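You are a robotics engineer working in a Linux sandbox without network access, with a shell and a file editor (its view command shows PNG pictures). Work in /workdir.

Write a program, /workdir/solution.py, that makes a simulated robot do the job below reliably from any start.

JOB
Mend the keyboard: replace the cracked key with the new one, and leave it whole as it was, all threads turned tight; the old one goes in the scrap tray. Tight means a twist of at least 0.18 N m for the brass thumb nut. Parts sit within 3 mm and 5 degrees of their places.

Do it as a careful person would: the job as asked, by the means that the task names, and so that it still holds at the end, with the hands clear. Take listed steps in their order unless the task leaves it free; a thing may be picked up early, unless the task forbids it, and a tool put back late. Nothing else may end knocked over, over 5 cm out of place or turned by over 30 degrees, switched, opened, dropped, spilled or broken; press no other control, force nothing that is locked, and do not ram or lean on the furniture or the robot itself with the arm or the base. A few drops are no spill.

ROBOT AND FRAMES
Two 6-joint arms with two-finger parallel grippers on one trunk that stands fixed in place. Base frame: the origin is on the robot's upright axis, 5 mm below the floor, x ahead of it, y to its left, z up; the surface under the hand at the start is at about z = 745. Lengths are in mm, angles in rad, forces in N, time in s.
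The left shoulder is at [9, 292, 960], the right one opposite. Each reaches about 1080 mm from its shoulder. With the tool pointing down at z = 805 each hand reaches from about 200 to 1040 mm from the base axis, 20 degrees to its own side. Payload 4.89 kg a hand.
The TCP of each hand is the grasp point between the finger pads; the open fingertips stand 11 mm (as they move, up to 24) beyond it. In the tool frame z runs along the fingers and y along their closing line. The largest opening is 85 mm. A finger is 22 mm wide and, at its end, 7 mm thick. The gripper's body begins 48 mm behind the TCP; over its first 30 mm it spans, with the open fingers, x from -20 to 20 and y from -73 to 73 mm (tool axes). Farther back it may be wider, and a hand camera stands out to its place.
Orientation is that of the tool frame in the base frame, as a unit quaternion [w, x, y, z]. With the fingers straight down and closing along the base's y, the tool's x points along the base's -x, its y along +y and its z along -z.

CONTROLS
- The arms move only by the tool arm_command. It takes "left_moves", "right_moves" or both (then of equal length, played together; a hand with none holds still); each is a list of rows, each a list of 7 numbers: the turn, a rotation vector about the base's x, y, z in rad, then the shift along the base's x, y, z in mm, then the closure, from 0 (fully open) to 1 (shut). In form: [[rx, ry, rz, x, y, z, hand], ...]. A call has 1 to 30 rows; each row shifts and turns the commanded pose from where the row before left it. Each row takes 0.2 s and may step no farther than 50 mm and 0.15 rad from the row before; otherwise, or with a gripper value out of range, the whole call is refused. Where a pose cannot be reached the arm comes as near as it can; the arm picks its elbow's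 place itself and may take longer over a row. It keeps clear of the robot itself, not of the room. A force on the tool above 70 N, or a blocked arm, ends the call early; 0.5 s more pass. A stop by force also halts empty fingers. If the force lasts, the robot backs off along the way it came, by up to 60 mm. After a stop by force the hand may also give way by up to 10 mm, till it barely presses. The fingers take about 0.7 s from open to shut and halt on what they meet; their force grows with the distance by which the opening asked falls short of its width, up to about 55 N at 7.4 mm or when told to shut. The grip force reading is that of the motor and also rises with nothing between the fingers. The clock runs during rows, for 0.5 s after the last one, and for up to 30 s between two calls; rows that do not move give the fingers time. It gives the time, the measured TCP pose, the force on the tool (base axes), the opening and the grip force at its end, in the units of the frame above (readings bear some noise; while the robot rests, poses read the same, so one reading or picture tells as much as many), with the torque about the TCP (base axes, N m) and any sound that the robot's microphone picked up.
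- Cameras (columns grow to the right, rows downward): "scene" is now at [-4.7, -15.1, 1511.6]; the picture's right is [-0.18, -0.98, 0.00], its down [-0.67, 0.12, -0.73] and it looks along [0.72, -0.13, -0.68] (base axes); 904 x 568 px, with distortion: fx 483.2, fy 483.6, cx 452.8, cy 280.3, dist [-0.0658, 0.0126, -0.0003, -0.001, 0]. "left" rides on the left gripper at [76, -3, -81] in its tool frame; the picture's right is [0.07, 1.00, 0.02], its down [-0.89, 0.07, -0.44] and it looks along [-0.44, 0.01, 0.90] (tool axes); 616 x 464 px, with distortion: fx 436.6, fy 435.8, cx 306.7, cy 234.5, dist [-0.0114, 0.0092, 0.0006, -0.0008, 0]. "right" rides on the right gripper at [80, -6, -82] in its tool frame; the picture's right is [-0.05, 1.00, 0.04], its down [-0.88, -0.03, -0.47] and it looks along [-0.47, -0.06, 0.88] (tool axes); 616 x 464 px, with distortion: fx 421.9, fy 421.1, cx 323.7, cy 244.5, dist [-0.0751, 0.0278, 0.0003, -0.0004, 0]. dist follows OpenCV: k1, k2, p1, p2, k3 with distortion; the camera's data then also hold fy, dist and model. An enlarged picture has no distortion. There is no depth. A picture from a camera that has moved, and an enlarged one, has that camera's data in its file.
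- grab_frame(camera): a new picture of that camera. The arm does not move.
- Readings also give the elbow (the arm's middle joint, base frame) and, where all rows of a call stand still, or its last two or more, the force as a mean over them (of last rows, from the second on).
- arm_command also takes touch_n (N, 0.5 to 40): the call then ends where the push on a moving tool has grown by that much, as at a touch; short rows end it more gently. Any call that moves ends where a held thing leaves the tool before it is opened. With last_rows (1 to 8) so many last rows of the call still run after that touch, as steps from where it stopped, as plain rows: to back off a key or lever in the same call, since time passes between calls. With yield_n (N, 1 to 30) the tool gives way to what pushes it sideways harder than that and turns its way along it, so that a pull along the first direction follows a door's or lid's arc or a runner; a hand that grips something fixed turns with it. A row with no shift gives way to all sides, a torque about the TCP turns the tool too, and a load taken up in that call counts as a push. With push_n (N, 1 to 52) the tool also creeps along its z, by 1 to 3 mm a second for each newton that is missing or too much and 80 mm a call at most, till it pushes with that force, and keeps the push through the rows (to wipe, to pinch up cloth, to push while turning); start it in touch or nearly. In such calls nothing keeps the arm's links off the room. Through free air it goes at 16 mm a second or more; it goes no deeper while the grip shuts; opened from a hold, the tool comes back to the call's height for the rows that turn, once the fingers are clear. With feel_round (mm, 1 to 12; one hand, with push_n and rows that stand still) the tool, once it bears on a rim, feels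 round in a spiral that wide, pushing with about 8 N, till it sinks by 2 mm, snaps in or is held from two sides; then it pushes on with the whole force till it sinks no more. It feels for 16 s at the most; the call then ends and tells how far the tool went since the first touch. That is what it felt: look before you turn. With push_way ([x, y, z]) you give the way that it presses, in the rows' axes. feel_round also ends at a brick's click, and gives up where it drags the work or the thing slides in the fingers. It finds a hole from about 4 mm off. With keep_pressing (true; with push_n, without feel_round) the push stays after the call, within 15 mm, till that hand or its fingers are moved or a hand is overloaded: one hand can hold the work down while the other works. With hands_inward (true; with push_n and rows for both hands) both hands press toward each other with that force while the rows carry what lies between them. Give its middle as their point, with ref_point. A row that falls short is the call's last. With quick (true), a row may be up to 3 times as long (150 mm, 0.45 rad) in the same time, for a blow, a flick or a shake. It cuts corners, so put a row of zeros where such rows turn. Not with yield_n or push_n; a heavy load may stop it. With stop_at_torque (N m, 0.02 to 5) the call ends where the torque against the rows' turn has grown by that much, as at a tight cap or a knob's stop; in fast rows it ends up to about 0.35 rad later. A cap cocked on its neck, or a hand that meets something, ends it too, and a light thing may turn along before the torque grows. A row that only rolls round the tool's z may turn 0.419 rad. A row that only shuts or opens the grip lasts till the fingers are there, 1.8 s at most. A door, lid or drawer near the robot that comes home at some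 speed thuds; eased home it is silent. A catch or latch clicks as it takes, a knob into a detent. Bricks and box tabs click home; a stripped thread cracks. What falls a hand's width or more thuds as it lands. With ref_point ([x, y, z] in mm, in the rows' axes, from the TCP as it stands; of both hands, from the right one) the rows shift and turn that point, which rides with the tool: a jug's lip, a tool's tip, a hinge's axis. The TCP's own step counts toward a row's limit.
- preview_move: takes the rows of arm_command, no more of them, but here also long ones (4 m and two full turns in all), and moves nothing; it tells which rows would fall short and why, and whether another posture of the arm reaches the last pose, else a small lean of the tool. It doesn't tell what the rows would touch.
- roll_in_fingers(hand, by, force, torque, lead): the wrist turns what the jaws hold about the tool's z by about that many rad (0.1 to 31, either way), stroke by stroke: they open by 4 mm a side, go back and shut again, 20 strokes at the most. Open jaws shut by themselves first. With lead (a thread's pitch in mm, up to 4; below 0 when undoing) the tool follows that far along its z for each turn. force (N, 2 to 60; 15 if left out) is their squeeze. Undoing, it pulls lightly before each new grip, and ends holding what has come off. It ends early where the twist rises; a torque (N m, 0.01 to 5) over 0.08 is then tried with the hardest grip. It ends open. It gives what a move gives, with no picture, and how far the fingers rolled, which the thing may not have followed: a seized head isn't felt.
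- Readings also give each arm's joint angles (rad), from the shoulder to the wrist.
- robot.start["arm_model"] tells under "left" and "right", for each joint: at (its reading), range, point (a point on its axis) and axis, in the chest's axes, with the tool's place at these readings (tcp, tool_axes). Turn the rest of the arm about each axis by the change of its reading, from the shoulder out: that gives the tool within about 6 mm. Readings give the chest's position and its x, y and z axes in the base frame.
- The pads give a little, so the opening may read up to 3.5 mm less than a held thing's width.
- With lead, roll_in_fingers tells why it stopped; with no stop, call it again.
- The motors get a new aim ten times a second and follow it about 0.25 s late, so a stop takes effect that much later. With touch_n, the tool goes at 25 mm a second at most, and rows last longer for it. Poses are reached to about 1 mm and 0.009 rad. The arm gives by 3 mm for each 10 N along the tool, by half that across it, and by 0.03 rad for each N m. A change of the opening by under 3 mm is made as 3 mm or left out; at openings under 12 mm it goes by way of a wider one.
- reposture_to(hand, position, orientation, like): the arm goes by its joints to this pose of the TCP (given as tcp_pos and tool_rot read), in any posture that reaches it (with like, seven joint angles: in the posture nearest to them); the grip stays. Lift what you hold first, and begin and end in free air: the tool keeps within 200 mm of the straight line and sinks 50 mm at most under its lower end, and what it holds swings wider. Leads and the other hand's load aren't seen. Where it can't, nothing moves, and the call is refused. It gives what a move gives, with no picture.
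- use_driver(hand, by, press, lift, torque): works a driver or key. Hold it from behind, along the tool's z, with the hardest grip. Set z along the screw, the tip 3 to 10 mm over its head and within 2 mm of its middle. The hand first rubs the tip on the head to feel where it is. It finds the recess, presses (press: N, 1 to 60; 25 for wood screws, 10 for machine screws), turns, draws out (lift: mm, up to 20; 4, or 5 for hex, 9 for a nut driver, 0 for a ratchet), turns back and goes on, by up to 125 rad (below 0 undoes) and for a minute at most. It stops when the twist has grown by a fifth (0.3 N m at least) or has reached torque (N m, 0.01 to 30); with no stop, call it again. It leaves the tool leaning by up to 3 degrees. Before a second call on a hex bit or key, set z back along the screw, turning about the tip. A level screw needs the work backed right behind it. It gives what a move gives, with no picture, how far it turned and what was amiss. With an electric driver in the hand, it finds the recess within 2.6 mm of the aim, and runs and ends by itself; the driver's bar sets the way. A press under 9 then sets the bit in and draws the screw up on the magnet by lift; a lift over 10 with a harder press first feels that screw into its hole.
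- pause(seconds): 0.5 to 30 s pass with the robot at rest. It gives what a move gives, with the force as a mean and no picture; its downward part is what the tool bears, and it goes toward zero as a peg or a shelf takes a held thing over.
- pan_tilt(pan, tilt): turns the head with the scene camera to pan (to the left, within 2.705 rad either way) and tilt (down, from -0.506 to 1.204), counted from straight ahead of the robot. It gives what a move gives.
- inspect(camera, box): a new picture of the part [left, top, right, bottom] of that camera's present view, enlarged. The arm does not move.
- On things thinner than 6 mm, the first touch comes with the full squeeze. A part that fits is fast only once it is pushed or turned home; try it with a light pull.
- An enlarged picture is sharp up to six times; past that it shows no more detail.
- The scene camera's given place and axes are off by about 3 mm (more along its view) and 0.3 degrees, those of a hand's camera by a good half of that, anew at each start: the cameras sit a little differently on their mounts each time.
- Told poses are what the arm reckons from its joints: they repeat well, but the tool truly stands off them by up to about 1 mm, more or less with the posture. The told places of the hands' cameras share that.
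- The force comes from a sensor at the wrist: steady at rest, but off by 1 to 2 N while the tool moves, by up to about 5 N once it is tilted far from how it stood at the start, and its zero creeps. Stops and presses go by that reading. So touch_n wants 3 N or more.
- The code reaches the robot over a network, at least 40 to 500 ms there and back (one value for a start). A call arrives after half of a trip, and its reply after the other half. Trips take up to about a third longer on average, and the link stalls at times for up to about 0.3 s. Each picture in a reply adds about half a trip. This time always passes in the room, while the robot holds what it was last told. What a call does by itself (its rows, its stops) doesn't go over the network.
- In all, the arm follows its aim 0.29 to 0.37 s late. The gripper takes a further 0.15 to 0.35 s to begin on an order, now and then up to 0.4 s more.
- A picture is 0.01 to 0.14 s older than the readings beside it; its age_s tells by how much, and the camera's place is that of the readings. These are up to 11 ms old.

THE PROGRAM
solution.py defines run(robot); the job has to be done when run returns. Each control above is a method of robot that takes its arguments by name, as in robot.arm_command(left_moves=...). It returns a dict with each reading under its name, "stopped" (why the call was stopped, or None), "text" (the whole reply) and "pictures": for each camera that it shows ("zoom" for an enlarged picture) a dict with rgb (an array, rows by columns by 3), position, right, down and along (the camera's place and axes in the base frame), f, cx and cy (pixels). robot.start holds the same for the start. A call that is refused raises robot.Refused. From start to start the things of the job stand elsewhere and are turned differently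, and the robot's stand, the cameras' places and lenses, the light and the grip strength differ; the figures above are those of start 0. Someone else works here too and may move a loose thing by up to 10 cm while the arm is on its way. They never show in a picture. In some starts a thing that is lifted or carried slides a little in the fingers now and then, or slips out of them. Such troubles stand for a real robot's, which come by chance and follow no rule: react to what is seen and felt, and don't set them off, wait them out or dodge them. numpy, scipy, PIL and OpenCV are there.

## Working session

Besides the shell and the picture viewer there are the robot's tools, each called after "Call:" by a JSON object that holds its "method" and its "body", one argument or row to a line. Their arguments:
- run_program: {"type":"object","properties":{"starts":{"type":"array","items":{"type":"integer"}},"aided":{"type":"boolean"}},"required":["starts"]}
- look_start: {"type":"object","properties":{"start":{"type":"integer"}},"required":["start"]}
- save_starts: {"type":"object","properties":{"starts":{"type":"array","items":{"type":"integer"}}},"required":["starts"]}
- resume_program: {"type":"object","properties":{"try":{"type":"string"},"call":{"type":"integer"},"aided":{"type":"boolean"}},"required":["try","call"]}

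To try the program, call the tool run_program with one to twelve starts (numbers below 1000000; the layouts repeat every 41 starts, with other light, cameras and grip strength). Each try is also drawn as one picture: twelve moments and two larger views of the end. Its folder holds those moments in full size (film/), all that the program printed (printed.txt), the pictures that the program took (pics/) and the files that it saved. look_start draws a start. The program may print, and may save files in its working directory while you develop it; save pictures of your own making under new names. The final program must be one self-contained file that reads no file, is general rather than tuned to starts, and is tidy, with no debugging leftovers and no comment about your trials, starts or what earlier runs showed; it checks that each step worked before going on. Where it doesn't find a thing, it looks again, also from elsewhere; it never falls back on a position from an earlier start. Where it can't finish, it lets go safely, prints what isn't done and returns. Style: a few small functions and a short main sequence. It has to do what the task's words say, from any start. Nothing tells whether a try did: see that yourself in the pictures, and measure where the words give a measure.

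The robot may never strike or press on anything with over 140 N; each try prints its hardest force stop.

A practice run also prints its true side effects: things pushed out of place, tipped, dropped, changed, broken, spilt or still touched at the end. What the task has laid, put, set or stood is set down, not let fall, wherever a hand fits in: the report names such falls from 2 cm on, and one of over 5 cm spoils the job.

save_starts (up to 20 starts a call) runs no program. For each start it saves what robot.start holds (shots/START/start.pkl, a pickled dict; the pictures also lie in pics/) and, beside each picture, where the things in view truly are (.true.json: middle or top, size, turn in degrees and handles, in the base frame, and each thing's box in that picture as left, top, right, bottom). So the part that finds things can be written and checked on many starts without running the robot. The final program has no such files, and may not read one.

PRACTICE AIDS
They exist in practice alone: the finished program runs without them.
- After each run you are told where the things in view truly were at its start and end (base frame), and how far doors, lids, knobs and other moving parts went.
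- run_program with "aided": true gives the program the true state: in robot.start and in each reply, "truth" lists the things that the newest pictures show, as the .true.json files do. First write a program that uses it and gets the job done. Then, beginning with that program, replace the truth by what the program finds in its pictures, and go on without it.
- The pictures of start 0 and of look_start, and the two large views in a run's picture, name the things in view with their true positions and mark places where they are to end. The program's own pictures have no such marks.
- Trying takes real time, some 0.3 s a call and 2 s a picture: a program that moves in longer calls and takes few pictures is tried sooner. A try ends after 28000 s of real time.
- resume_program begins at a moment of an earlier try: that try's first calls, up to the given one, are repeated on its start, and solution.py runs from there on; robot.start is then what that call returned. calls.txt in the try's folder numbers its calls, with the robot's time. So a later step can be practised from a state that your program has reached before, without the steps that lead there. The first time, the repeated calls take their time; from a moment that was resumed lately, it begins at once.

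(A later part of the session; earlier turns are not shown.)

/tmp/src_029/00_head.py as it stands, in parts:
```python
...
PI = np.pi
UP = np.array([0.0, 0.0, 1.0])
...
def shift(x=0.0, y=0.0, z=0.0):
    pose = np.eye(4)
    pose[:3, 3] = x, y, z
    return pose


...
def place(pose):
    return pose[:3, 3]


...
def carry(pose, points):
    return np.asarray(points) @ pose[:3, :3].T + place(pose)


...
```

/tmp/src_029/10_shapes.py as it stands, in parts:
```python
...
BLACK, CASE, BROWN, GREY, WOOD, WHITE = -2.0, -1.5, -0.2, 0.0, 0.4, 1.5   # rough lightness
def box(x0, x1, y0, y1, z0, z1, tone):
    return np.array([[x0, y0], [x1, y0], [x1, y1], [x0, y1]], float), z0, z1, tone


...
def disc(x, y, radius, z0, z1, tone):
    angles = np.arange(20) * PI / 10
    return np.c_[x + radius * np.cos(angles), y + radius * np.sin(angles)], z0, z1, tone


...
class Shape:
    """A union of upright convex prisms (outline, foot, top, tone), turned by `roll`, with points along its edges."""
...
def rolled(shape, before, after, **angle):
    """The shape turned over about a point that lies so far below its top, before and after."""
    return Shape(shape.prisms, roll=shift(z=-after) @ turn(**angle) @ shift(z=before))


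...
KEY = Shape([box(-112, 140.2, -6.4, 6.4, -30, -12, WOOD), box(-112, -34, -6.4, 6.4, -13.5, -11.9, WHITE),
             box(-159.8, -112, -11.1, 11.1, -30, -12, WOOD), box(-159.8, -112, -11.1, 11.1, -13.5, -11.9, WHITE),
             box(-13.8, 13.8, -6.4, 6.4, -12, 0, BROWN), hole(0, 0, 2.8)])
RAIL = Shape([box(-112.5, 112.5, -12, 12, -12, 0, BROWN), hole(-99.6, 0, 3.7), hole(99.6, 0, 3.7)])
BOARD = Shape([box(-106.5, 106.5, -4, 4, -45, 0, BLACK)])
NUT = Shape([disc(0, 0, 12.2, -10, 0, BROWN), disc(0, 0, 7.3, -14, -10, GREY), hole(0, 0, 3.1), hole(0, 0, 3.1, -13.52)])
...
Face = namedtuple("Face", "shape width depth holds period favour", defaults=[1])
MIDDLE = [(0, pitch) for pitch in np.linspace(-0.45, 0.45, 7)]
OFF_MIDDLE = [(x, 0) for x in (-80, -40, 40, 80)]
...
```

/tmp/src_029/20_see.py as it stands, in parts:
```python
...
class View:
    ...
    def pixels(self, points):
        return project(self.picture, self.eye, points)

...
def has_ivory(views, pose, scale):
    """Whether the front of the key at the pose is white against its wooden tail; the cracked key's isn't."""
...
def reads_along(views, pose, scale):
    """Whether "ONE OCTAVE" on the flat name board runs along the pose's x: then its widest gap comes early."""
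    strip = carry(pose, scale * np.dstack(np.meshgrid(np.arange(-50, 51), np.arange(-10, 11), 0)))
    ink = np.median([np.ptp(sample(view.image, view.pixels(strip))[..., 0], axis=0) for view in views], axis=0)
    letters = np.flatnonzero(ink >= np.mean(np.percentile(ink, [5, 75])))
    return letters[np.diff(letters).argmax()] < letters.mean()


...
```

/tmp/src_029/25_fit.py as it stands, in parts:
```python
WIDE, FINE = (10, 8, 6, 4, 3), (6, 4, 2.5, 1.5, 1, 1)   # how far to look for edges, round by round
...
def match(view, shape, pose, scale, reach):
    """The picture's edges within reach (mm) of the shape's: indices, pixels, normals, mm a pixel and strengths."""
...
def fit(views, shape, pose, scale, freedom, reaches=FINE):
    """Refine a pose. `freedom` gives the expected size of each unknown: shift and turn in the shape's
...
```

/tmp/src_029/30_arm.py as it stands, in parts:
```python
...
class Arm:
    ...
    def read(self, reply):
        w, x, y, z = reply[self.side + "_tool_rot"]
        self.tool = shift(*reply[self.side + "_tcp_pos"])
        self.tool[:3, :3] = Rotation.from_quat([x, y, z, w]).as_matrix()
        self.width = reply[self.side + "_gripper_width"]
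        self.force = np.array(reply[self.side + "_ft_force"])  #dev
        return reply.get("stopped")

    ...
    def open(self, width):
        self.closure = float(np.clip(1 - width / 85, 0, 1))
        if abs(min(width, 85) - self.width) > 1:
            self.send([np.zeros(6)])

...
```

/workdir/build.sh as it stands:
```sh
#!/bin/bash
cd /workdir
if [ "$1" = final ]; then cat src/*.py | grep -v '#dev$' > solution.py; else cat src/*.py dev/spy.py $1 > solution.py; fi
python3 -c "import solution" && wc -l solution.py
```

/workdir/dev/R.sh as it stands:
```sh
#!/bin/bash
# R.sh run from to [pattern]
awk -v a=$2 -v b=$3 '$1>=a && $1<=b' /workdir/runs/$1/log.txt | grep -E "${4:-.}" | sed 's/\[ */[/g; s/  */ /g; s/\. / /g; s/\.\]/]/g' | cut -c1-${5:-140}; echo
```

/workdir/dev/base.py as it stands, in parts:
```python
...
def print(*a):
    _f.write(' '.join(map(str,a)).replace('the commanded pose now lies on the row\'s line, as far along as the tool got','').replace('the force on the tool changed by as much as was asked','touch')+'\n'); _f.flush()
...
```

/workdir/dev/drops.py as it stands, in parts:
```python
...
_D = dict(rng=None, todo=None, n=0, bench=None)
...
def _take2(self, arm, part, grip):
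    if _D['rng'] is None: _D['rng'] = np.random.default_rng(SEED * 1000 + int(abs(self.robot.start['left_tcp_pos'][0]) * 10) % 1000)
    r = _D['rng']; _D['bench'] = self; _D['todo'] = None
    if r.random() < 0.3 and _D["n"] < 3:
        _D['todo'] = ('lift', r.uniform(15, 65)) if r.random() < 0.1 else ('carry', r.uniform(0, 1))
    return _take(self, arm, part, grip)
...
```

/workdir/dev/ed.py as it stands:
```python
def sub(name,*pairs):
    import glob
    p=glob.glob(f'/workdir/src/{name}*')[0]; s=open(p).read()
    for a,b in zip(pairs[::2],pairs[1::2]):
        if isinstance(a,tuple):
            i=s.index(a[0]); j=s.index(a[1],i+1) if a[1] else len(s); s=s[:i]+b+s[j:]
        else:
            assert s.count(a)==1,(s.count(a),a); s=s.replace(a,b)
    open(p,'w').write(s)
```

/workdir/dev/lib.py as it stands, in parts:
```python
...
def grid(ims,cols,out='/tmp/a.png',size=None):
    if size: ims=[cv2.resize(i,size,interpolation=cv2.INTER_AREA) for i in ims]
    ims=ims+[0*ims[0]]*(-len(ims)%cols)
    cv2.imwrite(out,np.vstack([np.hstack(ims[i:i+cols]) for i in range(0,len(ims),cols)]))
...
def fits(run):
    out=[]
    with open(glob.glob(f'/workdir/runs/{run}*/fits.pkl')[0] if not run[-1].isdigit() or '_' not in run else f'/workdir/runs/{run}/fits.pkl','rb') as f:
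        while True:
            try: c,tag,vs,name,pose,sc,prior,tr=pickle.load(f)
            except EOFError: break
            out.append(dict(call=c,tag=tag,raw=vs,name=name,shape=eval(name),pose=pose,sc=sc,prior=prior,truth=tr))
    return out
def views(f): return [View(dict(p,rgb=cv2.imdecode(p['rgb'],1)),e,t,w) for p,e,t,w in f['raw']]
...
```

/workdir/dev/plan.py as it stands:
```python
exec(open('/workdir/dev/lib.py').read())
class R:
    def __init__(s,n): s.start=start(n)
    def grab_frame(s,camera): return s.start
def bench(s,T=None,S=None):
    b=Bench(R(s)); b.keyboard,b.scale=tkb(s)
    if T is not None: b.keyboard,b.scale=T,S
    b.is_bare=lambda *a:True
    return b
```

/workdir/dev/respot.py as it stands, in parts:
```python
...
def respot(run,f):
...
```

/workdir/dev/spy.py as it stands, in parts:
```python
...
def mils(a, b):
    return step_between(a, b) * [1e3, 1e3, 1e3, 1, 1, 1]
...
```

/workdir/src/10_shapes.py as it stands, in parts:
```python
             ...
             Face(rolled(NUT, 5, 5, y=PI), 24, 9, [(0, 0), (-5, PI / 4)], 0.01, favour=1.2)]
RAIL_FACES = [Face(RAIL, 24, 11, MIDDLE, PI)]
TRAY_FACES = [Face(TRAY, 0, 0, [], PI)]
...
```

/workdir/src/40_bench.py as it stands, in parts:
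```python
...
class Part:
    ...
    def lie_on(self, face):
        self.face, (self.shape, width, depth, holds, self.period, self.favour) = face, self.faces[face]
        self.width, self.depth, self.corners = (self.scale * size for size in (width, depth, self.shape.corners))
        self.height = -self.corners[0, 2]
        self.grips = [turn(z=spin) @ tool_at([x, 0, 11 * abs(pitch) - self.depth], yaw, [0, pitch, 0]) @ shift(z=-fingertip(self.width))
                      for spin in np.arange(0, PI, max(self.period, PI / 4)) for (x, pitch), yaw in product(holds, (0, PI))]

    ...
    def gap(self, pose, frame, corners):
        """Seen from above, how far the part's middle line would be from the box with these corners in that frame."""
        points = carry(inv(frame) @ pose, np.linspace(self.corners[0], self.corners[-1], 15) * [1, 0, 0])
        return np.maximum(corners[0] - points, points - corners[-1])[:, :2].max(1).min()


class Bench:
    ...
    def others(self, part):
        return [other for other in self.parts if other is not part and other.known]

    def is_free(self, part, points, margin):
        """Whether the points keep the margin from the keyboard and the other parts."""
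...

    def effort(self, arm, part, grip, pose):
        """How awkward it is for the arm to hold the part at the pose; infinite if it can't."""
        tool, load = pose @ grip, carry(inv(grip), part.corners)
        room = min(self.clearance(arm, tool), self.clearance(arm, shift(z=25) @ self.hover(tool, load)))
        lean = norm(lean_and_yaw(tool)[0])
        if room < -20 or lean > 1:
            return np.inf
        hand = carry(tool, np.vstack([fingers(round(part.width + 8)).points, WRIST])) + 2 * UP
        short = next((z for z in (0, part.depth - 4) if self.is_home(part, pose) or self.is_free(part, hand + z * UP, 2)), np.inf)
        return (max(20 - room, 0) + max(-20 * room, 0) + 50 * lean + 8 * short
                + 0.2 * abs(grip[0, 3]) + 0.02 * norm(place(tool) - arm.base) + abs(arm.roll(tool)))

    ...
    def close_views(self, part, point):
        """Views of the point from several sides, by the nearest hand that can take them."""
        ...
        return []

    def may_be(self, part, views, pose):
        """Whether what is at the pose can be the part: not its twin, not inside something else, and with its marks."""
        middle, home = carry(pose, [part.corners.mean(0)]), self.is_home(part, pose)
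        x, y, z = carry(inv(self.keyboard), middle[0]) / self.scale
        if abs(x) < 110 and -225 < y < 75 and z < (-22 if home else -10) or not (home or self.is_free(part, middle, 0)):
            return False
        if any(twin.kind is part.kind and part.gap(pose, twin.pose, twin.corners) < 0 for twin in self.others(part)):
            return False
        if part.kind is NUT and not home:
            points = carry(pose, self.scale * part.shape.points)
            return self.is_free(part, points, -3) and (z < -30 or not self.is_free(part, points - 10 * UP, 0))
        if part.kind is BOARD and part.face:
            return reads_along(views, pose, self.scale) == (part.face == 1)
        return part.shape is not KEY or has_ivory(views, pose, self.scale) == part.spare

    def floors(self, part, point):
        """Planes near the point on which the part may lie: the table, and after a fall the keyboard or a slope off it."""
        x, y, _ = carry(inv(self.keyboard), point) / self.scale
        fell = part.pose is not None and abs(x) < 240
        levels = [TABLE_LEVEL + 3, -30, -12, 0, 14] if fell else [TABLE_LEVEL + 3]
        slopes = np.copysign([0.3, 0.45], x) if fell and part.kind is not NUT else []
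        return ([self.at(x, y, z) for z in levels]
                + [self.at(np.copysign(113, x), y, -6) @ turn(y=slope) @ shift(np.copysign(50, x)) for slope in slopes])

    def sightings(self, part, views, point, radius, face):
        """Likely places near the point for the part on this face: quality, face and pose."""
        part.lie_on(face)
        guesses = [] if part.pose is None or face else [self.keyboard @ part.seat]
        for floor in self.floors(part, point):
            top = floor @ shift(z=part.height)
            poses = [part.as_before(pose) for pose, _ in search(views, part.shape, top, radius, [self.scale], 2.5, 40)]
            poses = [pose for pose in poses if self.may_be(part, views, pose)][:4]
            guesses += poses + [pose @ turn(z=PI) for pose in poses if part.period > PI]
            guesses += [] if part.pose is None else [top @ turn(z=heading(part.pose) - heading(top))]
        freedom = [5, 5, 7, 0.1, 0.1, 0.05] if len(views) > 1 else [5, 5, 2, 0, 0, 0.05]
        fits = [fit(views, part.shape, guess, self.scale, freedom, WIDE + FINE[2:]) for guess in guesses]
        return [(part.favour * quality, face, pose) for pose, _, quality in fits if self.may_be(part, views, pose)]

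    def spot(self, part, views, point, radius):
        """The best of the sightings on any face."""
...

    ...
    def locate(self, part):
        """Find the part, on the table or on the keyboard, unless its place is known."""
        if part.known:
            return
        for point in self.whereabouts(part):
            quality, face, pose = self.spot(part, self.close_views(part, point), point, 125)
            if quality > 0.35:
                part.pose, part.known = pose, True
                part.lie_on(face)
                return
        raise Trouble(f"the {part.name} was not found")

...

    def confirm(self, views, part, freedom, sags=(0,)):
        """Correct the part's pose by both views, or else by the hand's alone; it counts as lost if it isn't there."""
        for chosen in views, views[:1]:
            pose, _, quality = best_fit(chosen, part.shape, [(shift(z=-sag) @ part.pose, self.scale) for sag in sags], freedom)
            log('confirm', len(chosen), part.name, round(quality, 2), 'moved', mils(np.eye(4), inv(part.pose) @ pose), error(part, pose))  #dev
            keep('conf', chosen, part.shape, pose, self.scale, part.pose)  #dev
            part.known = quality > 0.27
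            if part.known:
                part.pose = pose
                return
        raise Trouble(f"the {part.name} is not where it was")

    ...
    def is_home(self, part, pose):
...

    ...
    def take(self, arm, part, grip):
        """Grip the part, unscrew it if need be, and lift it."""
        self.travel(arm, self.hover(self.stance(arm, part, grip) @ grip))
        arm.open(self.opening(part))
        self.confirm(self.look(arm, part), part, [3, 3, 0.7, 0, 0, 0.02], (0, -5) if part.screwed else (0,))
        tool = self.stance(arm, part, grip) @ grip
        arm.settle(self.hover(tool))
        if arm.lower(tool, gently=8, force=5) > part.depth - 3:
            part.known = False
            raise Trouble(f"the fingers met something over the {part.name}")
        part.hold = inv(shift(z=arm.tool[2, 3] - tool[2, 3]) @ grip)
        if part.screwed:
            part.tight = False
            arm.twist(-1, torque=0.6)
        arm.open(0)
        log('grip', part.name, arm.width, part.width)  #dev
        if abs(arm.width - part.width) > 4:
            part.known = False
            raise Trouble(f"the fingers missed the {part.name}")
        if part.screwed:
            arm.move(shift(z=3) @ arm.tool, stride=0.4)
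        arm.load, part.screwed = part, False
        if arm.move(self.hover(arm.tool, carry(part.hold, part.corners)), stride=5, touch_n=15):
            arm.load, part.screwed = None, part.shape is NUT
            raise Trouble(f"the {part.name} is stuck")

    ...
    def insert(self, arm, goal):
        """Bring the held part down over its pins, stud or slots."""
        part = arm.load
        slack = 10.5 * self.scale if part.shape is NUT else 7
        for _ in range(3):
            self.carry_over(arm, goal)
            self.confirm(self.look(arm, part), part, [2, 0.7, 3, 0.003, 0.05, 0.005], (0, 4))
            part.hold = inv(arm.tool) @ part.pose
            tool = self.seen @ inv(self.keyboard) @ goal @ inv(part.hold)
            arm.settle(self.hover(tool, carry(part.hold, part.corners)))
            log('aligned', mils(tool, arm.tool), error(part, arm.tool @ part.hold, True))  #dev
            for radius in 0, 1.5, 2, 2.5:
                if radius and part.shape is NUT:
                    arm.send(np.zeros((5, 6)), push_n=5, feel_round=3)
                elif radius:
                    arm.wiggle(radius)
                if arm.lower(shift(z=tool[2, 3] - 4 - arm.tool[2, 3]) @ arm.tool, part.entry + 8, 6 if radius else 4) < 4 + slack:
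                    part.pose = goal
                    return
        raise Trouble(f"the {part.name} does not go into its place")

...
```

View /tmp/a.png

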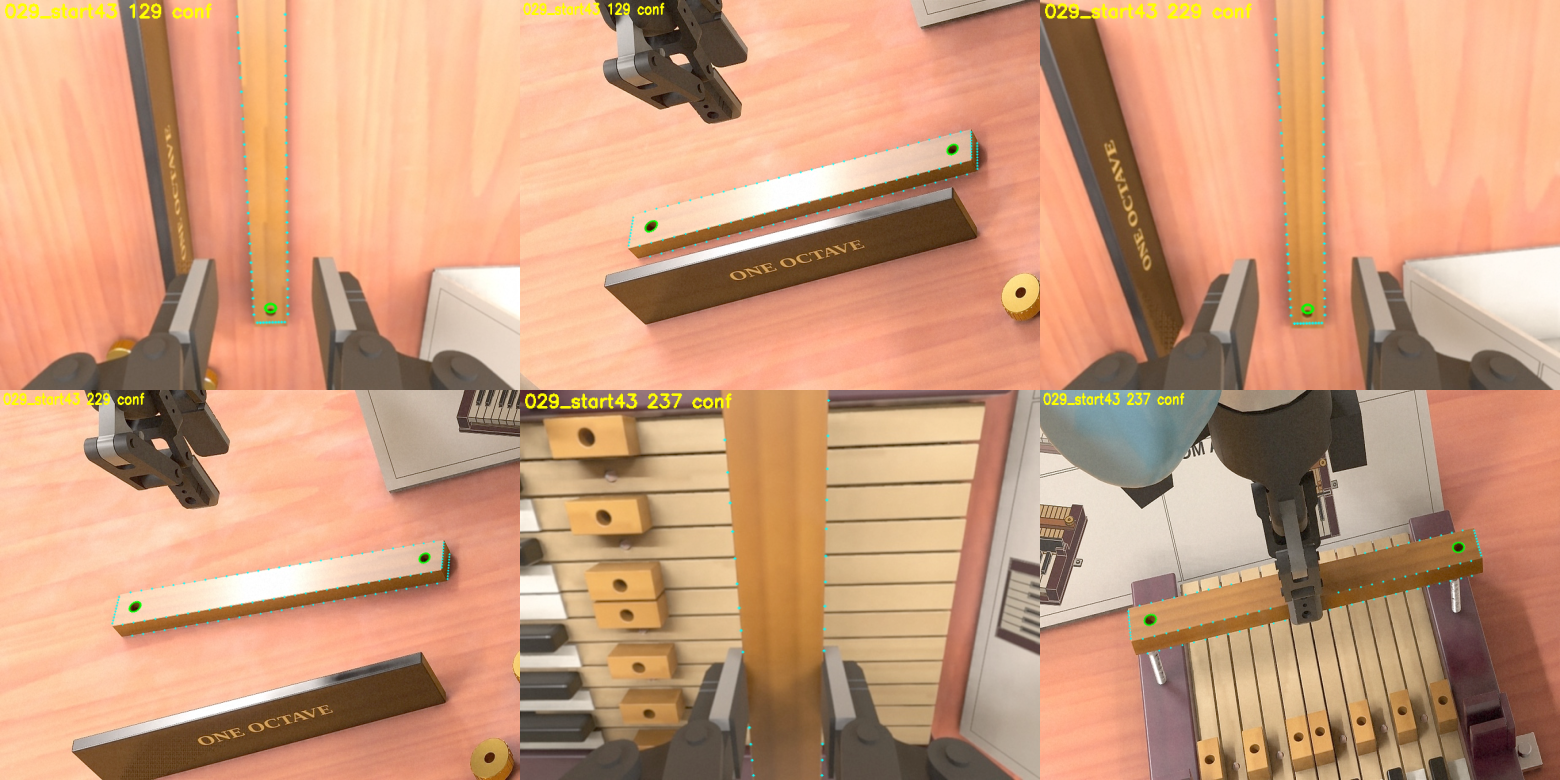

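```bash
cd /workdir && cat > /tmp/t2.py <<'E'
__name__='x'
exec(open('/workdir/dev/respot.py').read())
res={}
for d in sorted(glob.glob('runs/02[89]*')):
    run=d[5:]
    for f in fits(run):
        if f['tag']=='spot' and len(f['raw'])>1 and f['name']!='TRAY':
            b,part,vs,point=respot(run,f); part.lie_on(0); seat=b.keyboard@part.seat
            if part.pose is None: continue
            pose,_,q=fit(vs,part.shape,seat,b.scale,[5, 5, 7, 0.1, 0.1, 0.05],WIDE+FINE[2:])
            if q>0.05 and b.is_home(part,pose) and b.may_be(part,vs,pose):
                res.setdefault(part.name,[]).append('%.2f%s'%(q,'*'*int(norm(place(pose)-place(f['pose']))<3)))
for k,v in res.items(): print(k,' '.join(sorted(v)))
E
OMP_NUM_THREADS=1 python3 /tmp/t2.py
```

```text
name board 0.07 0.07 0.08 0.08 0.08 0.09 0.09 0.09 0.09 0.09 0.10 0.10 0.10 0.12 0.12 0.13 0.13 0.14 0.14 0.14 0.15 0.15 0.16 0.17 0.17 0.25* 0.26* 0.26* 0.49* 0.49*
stop rail 0.08 0.08 0.08 0.10 0.13 0.15 0.28* 0.32 0.32* 0.49*
thumb nut 0.09 0.10 0.10 0.15 0.20 0.21 0.25 0.27* 0.75* 0.78* 0.80* 0.80*
cracked key 0.08 0.40*
new key 0.09 0.20
```

```bash
cd /workdir && python3 - <<'E'
exec(open('dev/ed.py').read())
sub('10','RAIL_FACES = [Face(RAIL, 24, 11, MIDDLE, PI)]','RAIL_FACES = [Face(RAIL, 24, 11, MIDDLE, PI), Face(rolled(RAIL, 6, 12, x=PI / 2), 12, 16, OFF_MIDDLE, PI)]')
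sub('40','room < -20','room < -35',
'''        return [(part.favour * quality, face, pose) for pose, _, quality in fits if self.may_be(part, views, pose)]''',
'''        return [(quality * (1.25 if self.is_home(part, pose) else part.favour), face, pose)
                for pose, _, quality in fits if self.may_be(part, views, pose)]''',
'''"""Likely places near the point for the part on this face: quality, face and pose."""''',
'''"""Likely places near the point for the part on this face: quality, face and pose.
        In its seat some of its edges are hidden, which the quality allows for."""''',
'''            if quality > 0.35:
''','''            if 0.27 < quality <= 0.35:
                quality, face, pose = self.spot(part, self.close_views(part, place(pose)), place(pose), 40)
            if quality > 0.35:
''')
E
export OMP_NUM_THREADS=1; time python3 dev/respot.py 029_start47:120 029_start43:106 029_start43:225 029_start47:100 028_start14:190 028_start7:123 028_start18:109 028_start19:299 028_start18:179 028_start14:52
```

```text
029_start47 120 stop rail face 1 [-70. -20.  17.] 0.11 | 0.32 0.63 ERR [ 1.41 -0.18  0.52] tilt 90
029_start43 106 stop rail face 1 [ 51. -40.  45.] -1.57 | 0.36 0.36 ERR [40.84 60.74 18.69] tilt 0
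029_start43 225 stop rail face 0 [-379.   48.  -52.] -0.08 | 0.38 0.20 ERR [-1.33 55.54 -0.45] tilt 0
029_start47 100 stop rail face 0 [-74. -26.   5.] -0.02 | 0.64 0.42 ERR [ 0.83  0.43 -0.23] tilt 3
028_start14 190 stop rail face 0 [ 1. -6. 27.] 0.03 | 0.71 0.54 ERR [-0.51  0.36 -1.01] tilt 25
028_start7 123 stop rail face 0 [1. 1. 5.] 0.00 | 0.62 0.37 ERR [ 0.51  0.19 -0.31] tilt 0
028_start18 109 thumb nut face 0 [101.   1.  25.] -3.13 | 1.02 0.35 0.72 ERR [ 0.4  -0.3  -0.69] tilt 0
028_start19 299 thumb nut face 0 [101.   1.  26.] 2.97 | 1.00 0.29 0.67 ERR [ 0.31  0.69 -0.19] tilt 0
028_start18 179 cracked key face 0 [-47. -66.  -1.] -1.57 | 0.51 0.26 0.30 no truth
028_start14 52 name board face 0 [ -2. -93.  38.] 0.00 | 0.62 0.34 0.34 ERR [ 0.17 -2.79 -0.93] tilt 0
real	1m21.567s
user	1m17.532s
sys	0m4.637s
```

```bash
cd /workdir && cat > /tmp/t3.py <<'E'
exec(open('/workdir/dev/lib.py').read())
ims=[]
for a in sys.argv[1:]:
    run,call=a.split(':')
    for f in fits(run):
        if f['call']==int(call) and f['tag']!='seat':
            for v in views(f):
                sh,pose,sc=f['shape'],f['pose'],f['sc']
                i,px,n,g,w=match(v,sh,pose,sc,1)
                P=v.pixels(carry(pose,sc*sh.points[i])); left=((P-px)*n).sum(1)
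                ag=w*np.exp(-(left/np.maximum(.7/g,1))**2); al=sh.tangents[i,0]**2
                print(a,'along %.2f (%d) across %.2f (%d)'%(ag@al/al.sum(),al.sum(),ag@(1-al)/(1-al).sum(),(1-al).sum()))
                k=4; im=cv2.resize(v.picture['rgb'][...,::-1],None,fx=k,fy=k,interpolation=cv2.INTER_CUBIC)
                for q,s in zip(P,ag): cv2.circle(im,tuple(np.round((q+.5)*k-.5).astype(int)),2,(0,int(255*s),int(255*(1-s))),-1)
                im=np.pad(im,((300,300),(300,300),(0,0)))
                for x in (-102,102):
                    c=np.clip(v.pixels(carry(pose,sc*np.array([x,0,0]))),0,[615,463])*k+300; c=c.astype(int)
                    ims.append(im[c[1]-130:c[1]+130,c[0]-130:c[0]+130])
grid(ims,6)
E
python3 /tmp/t3.py 029_start43:106 029_start43:225
```

```text
029_start43:106 along 0.52 (119) across 0.21 (50)
029_start43:106 along 0.50 (119) across 0.27 (50)
029_start43:106 along 0.44 (119) across 0.39 (50)
029_start43:225 along 0.63 (119) across 0.48 (50)
029_start43:225 along 0.48 (120) across 0.41 (52)
029_start43:225 along 0.55 (94) across 0.24 (52)
```

View /tmp/a.png

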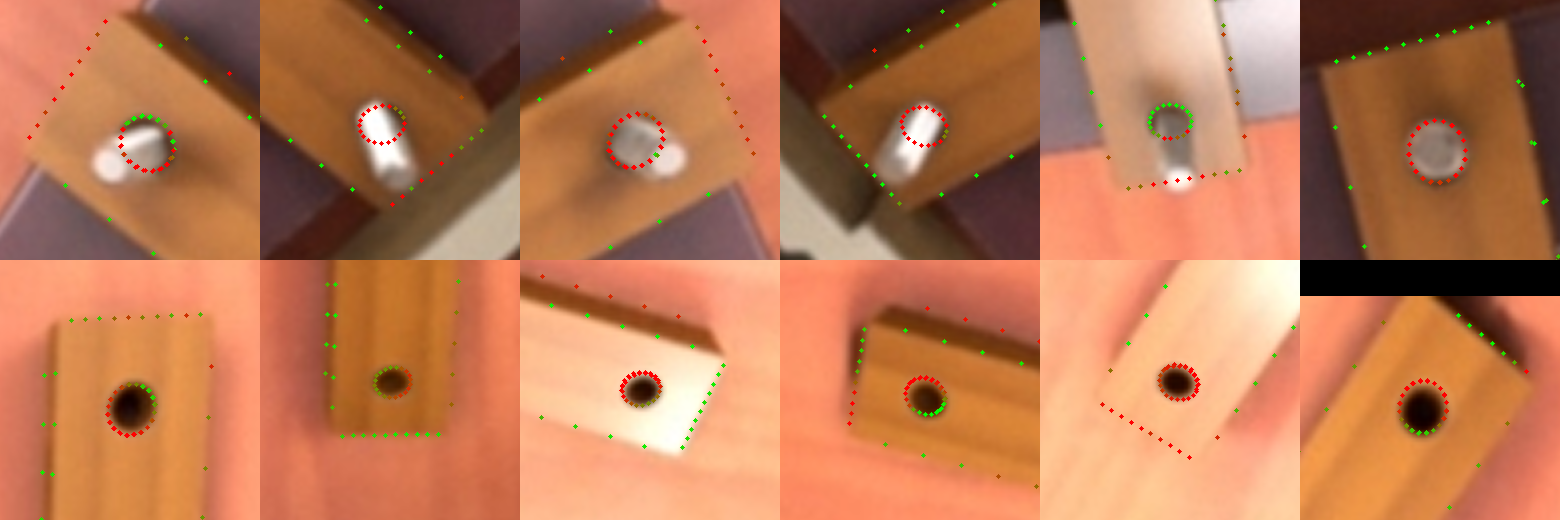

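```bash
cd /workdir && grep -n 'RAIL = \|RAIL_FACES =' src/10_shapes.py && cat > /tmp/t4.py <<'E'
exec(open('/workdir/dev/lib.py').read())
def rail(r,t): return Shape([box(-112.5, 112.5, -12, 12, -12, 0, BROWN)]+[disc(x,0,r,-.5,.02,t) for x in (-99.6,99.6)])
V={'3.7B':rail(3.7,BLACK),'3.3B':rail(3.3,BLACK),'3.3n':rail(3.3,-.8),'3.1n':rail(3.1,-.8)}
res={k:[] for k in V}; kinds=[]
for d in sorted(glob.glob('runs/02[289]*')):
    for f in fits(d[5:]):
        if f['name']=='RAIL' and len(f['raw'])>1:
            t=[t for t in f['truth'] if 'stop' in t['name']]
            if not t: continue
            c=np.array(t[0]['centre']); vs=views(f)
            if norm(carry(f['pose'],[0,0,-6*f['sc']])-c)>8: continue
            kinds.append(2 if f['tag']=='spot' else int(vs[0].width<24*f['sc']+3))
            for k,sh in V.items():
                fr=[[3,3,2,.02,.02,.02],[2, 0.7, 3, 0.003, 0.05, 0.005],[5,5,7,.1,.1,.05]][kinds[-1]]
                p,_,q=fit(vs,sh,f['prior'] if f['tag']=='conf' else f['pose'],f['sc'],fr)
                res[k].append([q,*abs((carry(p,[0,0,-6*f['sc']])-c)@p[:3,:3])])
kinds=np.array(kinds)
for k in V:
    R=np.array(res[k])
    for j,n in enumerate(['lying','held','spot']): print(k,n,(kinds==j).sum(),'q',np.percentile(R[kinds==j,0],[0,10,50]),'err mean',R[kinds==j,1:].mean(0),'max',R[kinds==j,1:].max(0))
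E
OMP_NUM_THREADS=1 python3 /tmp/t4.py
```

```text
89:RAIL = Shape([box(-112.5, 112.5, -12, 12, -12, 0, BROWN), hole(-99.6, 0, 3.7), hole(99.6, 0, 3.7)])
108:RAIL_FACES = [Face(RAIL, 24, 11, MIDDLE, PI), Face(rolled(RAIL, 6, 12, x=PI / 2), 12, 16, OFF_MIDDLE, PI)]
3.7B lying 83 q [0.31 0.45 0.58] err mean [0.76 0.35 0.95] max [3.77 1.14 4.26]
3.7B held 22 q [0.05 0.35 0.73] err mean [0.68 0.3  0.44] max [3.1  0.87 0.92]
3.7B spot 5 q [0.28 0.3  0.49] err mean [0.5  0.36 0.58] max [0.84 0.43 1.03]
3.3B lying 83 q [0.31 0.4  0.55] err mean [0.72 0.36 0.93] max [3.85 1.16 4.31]
3.3B held 22 q [0.06 0.36 0.73] err mean [0.6  0.3  0.45] max [2.76 0.9  0.98]
3.3B spot 5 q [0.25 0.26 0.46] err mean [0.46 0.34 0.55] max [0.61 0.46 0.86]
3.3n lying 83 q [0.39 0.5  0.6 ] err mean [0.77 0.36 0.94] max [3.84 1.16 4.3 ]
3.3n held 22 q [0.08 0.38 0.73] err mean [0.79 0.3  0.44] max [6.81 0.9  0.89]
3.3n spot 5 q [0.43 0.43 0.6 ] err mean [0.46 0.34 0.52] max [0.6  0.42 0.86]
3.1n lying 83 q [0.27 0.49 0.57] err mean [0.73 0.37 0.95] max [3.83 1.18 4.28]
3.1n held 22 q [0.1  0.38 0.7 ] err mean [0.78 0.3  0.42] max [6.87 0.9  0.86]
3.1n spot 5 q [0.37 0.39 0.55] err mean [0.39 0.32 0.47] max [0.46 0.41 0.98]
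```

```bash
cd /workdir && cat > /tmp/t5.py <<'E'
exec(open('/workdir/dev/lib.py').read())
for d in sorted(glob.glob('runs/02[289]*')):
    for f in fits(d[5:]):
        if f['name']=='RAIL' and f['tag']=='conf' and f['raw'][0][3]<24*f['sc']+3:
            p,_,q=fit(views(f),RAIL,f['prior'],f['sc'],[2, 0.7, 3, 0.003, 0.05, 0.005])
            if q<.55 or norm(place(p)-place(f['prior']))>2.5: print(d[5:],f['call'],'%.2f'%q,mils(np.eye(4),inv(f['prior'])@p),mils(np.eye(4),inv(f['prior'])@f['pose']))
E
OMP_NUM_THREADS=1 python3 /tmp/t5.py
```

```text
022_start10 191 0.75 [-0.65 -2.75  0.16  1.7   0.02  2.84] [-0.72 -2.91 -0.08  1.68  0.05  2.81]
022_start11 164 0.79 [-1.13 -7.87 -1.55  2.64 -0.05  3.06] [-1.17 -9.09 -2.7   2.65 -0.13  3.16]
028_start14 203 0.35 [ 0.23  1.9   6.99 -0.47  0.09 -0.52] [ 0.23 -0.16  4.6  -0.27 -0.06 -0.31]
028_start14 217 0.34 [ 0.48  7.92  1.55  0.03  0.07 -0.13] [ 0.49  8.21  1.34 -0.    0.1  -0.12]
028_start14 233 0.35 [ 0.38  4.11  2.05 -0.02 -0.08 -0.18] [ 0.39  4.33  2.4  -0.03 -0.07 -0.19]
029_start43 237 0.05 [-0.77 -5.45 -0.56  1.52  0.32  0.51] [-0.63 -5.23 -1.    5.03  0.34  0.59]
029_start49 256 0.74 [ 0.05 -4.12  4.06  3.39 -0.25  3.69] [-0.01 -4.11  4.22  3.4  -0.27  3.72]
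```

```bash
cd /workdir && cat > /tmp/t6.py <<'E'
exec(open('/workdir/dev/lib.py').read())
W=dict(RAIL=24,NUT=24,BOARD=8,KEY=12.8); N=dict(RAIL='stop',NUT='thumb',BOARD='name',KEY='new')
res={}
for d in sorted(glob.glob('runs/'+sys.argv[1]+'*')):
    for f in fits(d[5:]):
        if f['name'] in W and f['tag']=='conf' and f['raw'][0][3]<W[f['name']]*f['sc']+1.5 and len(f['raw'])>1:
            vs=views(f); c=carry(f['pose'],f['shape'].corners.mean(0)*f['sc'])
            t=[np.array(t['centre']) for t in f['truth'] if N[f['name']] in t['name'] and norm(c-t['centre'])<10]
            if not t: continue
            F=[fit(vs,f['shape'],f['prior']@shift(x,0,z),f['sc'],[2, 0.7, 3, 0.003, 0.05, 0.005]) for x,z in product((0,-4,4),(0,-4))]
            row=[]
            for S in F[:2],F:
                p,_,q=max(S,key=lambda a:a[2]); row+=[q,*(carry(p,f['shape'].corners.mean(0)*f['sc'])-t[0])@p[:3,:3]]
            res.setdefault(f['name'],[]).append(row)
            if abs(row[1]-row[5])>1 or row[4]<.4: print(d[5:],f['call'],f['name'],np.array(row))
for k,v in res.items(): print(k,len(v),np.mean(v,0),np.std(v,0))
E
export OMP_NUM_THREADS=1; (python3 /tmp/t6.py 02[28] > /tmp/o1 & python3 /tmp/t6.py 0[12]9 > /tmp/o2; wait); cat /tmp/o1 /tmp/o2
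```

```text
KEY 13 [ 0.66 -0.44  0.4   0.19  0.67 -0.32  0.41  0.03] [0.06 0.57 0.38 0.83 0.06 0.6  0.37 0.94]
RAIL 13 [0.75 0.02 0.24 0.28 0.75 0.01 0.24 0.28] [0.05 0.54 0.31 0.49 0.05 0.54 0.32 0.48]
NUT 26 [ 0.72 -0.12  0.05  0.63  0.73 -0.1   0.03  0.66] [0.1  0.54 0.55 0.68 0.1  0.55 0.54 0.68]
BOARD 12 [0.57 0.25 0.26 0.62 0.59 0.15 0.28 0.6 ] [0.07 0.34 0.56 0.84 0.08 0.32 0.56 0.82]
029_start46 339 BOARD [ 0.47 -2.02  0.24 -0.03  0.7  -0.43  0.4  -0.17]
029_start46 360 BOARD [ 0.48 -3.1   0.31  0.7   0.6  -0.84  0.43 -0.55]
KEY 13 [ 0.63 -1.41 -0.08 -0.05  0.64 -1.41 -0.08 -0.05] [0.07 0.92 0.48 0.88 0.07 0.85 0.48 0.88]
RAIL 13 [ 0.72 -0.18 -0.25  0.03  0.72 -0.15 -0.26  0.03] [0.05 0.68 0.53 0.78 0.05 0.68 0.53 0.77]
NUT 28 [ 0.7  -0.14 -0.02  0.28  0.71 -0.13 -0.03  0.27] [0.1  0.56 0.57 1.2  0.1  0.57 0.56 1.22]
BOARD 17 [ 0.54 -0.44  0.02  0.04  0.57 -0.23  0.01 -0.03] [0.07 1.07 0.45 0.61 0.07 0.74 0.47 0.61]
```

```bash
cd /workdir && python3 - <<'E'
exec(open('dev/ed.py').read())
sub('40','(1.25 if self.is_home(part, pose) else part.favour)','(1.5 if part.shape in (RAIL, KEY) and self.is_home(part, pose) else part.favour)',
'In its seat some of its edges are hidden, which the quality allows for.','A seated rail or key hides some of its edges, which the quality allows for.',
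'freedom, sags=(0,)):','freedom, slips=((0, 0, 0),)):',
'[(shift(z=-sag) @ part.pose, self.scale) for sag in sags]','[(part.pose @ shift(*slip), self.scale) for slip in slips]',
'(0, -5) if part.screwed else (0,))','{(0, 0, 0), (0, 0, 5 * part.screwed)})',
'0.05, 0.005], (0, 4))','0.05, 0.005], [*product((0, -4, 4), [0], (0, -4))])',
('    def may_be(','    def floors'),'''    def may_be(self, part, views, pose):
        """Whether what is at the pose can be the part: not its twin, not inside something or afloat, and with its marks."""
        middle, points = carry(pose, [part.corners.mean(0)]), carry(pose, self.scale * part.shape.points)
        x, y, z = carry(inv(self.keyboard), middle[0]) / self.scale
        home, over = self.is_home(part, pose), abs(x) < 110 and -225 < y < 75
        if over and z < (-22 if home else -10) or not (home or self.is_free(part, middle, 0)):
            return False
        if any(twin.kind is part.kind and part.gap(pose, twin.pose, twin.corners) < 0 for twin in self.others(part)):
            return False
        if part.kind is NUT and not home:
            return self.is_free(part, points, -3) and (z < -30 or not self.is_free(part, points - 10 * UP, 0))
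        if over and self.is_free(part, points, 12):
            return False
        if part.kind is BOARD and part.face:
            return reads_along(views, pose, self.scale) == (part.face == 1)
        return part.shape is not KEY or has_ivory(views, pose, self.scale) == part.spare

''')
E
export OMP_NUM_THREADS=1; (python3 dev/respot.py 029_start47:120 029_start43:106 029_start43:115 028_start14:190 029_start43:158 029_start42:124 > /tmp/o1 & python3 dev/respot.py 029_start42:192 029_start49:131 029_start49:217 028_start18:210 029_start45:54 028_start14:330 028_start15:93 > /tmp/o2; wait); cat /tmp/o1 /tmp/o2; dev/R.sh 029_start49 205 235 '!!|spot|bring'; dev/R.sh 029_start46 92 116 '!!|roll|STOP|grip|lower' 200
```

```text
029_start47 120 stop rail face 1 [-70. -20.  17.] 0.11 | 0.32 0.63 ERR [ 1.41 -0.18  0.52] tilt 90
029_start43 106 stop rail face 0 [-0.  2.  6.] -0.00 | 0.43 0.33 ERR [ 0.11  0.41 -0.66] tilt 0
029_start43 115 stop rail face 0 [-0.  1.  6.] -0.00 | 0.50 0.38 ERR [ 0.54  0.33 -0.74] tilt 0
028_start14 190 stop rail face 0 [ 1. -6. 27.] 0.03 | 0.71 0.54 ERR [-0.51  0.36 -1.01] tilt 25
029_start43 158 cracked key face 0 [-13. -67.  35.] 1.57 | 0.37 0.18 0.21 no truth
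029_start42 124 cracked key face 0 [ 30. -63.  28.] 1.54 | 0.43 0.22 0.24 no truth
029_start42 192 new key face 0 [63. 10. 23.] -2.92 | 0.60 0.25 0.27 ERR [-0.26 -0.07 -0.16] tilt 2
029_start49 131 cracked key face 0 [ -7. -59.  29.] 1.55 | 0.58 0.21 0.19 no truth
029_start49 217 new key face 2 [-86. -66.   3.] 1.73 | 0.19 0.21 0.23 ERR [-170.7  -181.87   77.49] tilt 0
028_start18 210 cracked key face 1 [36. 31.  8.] 3.12 | 0.20 0.48 0.35 no truth
029_start45 54 name board face 0 [-75. -75.  44.] 0.01 | 0.46 0.32 0.26 ERR [-0.2  -0.24 -1.09] tilt 0
028_start14 330 name board face 0 [-11. -92.  47.] 0.00 | 0.45 0.29 0.28 ERR [ 0.53 -2.51 -1.46] tilt 5
028_start15 93 thumb nut face 0 [106.   1.  29.] 2.96 | 0.80 0.28 0.63 ERR [-0.21 -0.23 -0.05] tilt 0
 209 985 !! DROP new key ('carry', 0.47786469170862145) [-87.8 -61.5 60 ] 0.000
 210 986 !! TROUBLE the new key slipped out of the fingers
 217 1002 spotted new key 3 face 2 [-85.2 -65.6 3.8] 1.731 0.17 0.17 0.23 ERR [-170.1 -180.9 81.9] tilt 0
 220 1030 spotted new key 1 face 2 [305.5 -58.1 -37.9] 1.350 0.20 0.33 0.34 ERR [4.2 -621.6 -1.5] tilt 0
 220 1030 spotted new key 1 face 0 [-307 65.8 -25.3] 2.474 0.41 0.19 0.22 ERR [-1.1 3.3 2.9] tilt 0
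 226 1047 spotted new key 3 face 0 [-305.9 68.7 -28.6] 2.470 0.62 0.25 0.27 ERR [-0.2 0.3 -0.5] tilt 0
 226 1047 == bring new key left lean [-0 -0 0] to [-45 -63.1 0 ]

 98 476 lower 0.500 [-0.9 0.2 0.5] 33.100
 99 546 roll None [676.1, -1.6, 836.4] 38.000 {'fingers rolled': -15.359}
 100 612 roll None [675.9, -1.6, 838.2] 38.000 {'fingers rolled': -12.566}
 101 678 roll None [676.1, -1.7, 841.1] 38.000 {'fingers rolled': -12.566}
 102 700 roll the twist at the wrist rose to the torque asked for [676.4, -1.8, 841.3] 37.600 {'fingers rolled': -0.105}
 103 703 grip thumb nut 25.200 24.561
 105 707 !! TROUBLE the thumb nut is stuck
 112 720 lower 0.700 [-1 -0.3 0.1] 33.700
 113 733 roll the twist at the wrist rose to the torque asked for [674.9, -1.0, 839.6] 36.700 {'fingers rolled': -0.017}
 114 736 grip thumb nut 25.600 24.561
```

```bash
cd /workdir && python3 - <<'E'
s=open('dev/drops.py').read()
s=s.replace('if r.random() < 0.3 and _D["n"] < 3:','if r.random() < (0.5 if part.kind is NUT else 0.12) and _D["n"] < 3 and _D.get("last") is not part:\n        _D["last"] = part')
open('dev/drops.py','w').write(s)
E
./build.sh dev/drops.py; rm -rf /tmp/src_030; cp -r src /tmp/src_030
```

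```text
1182 solution.py
```

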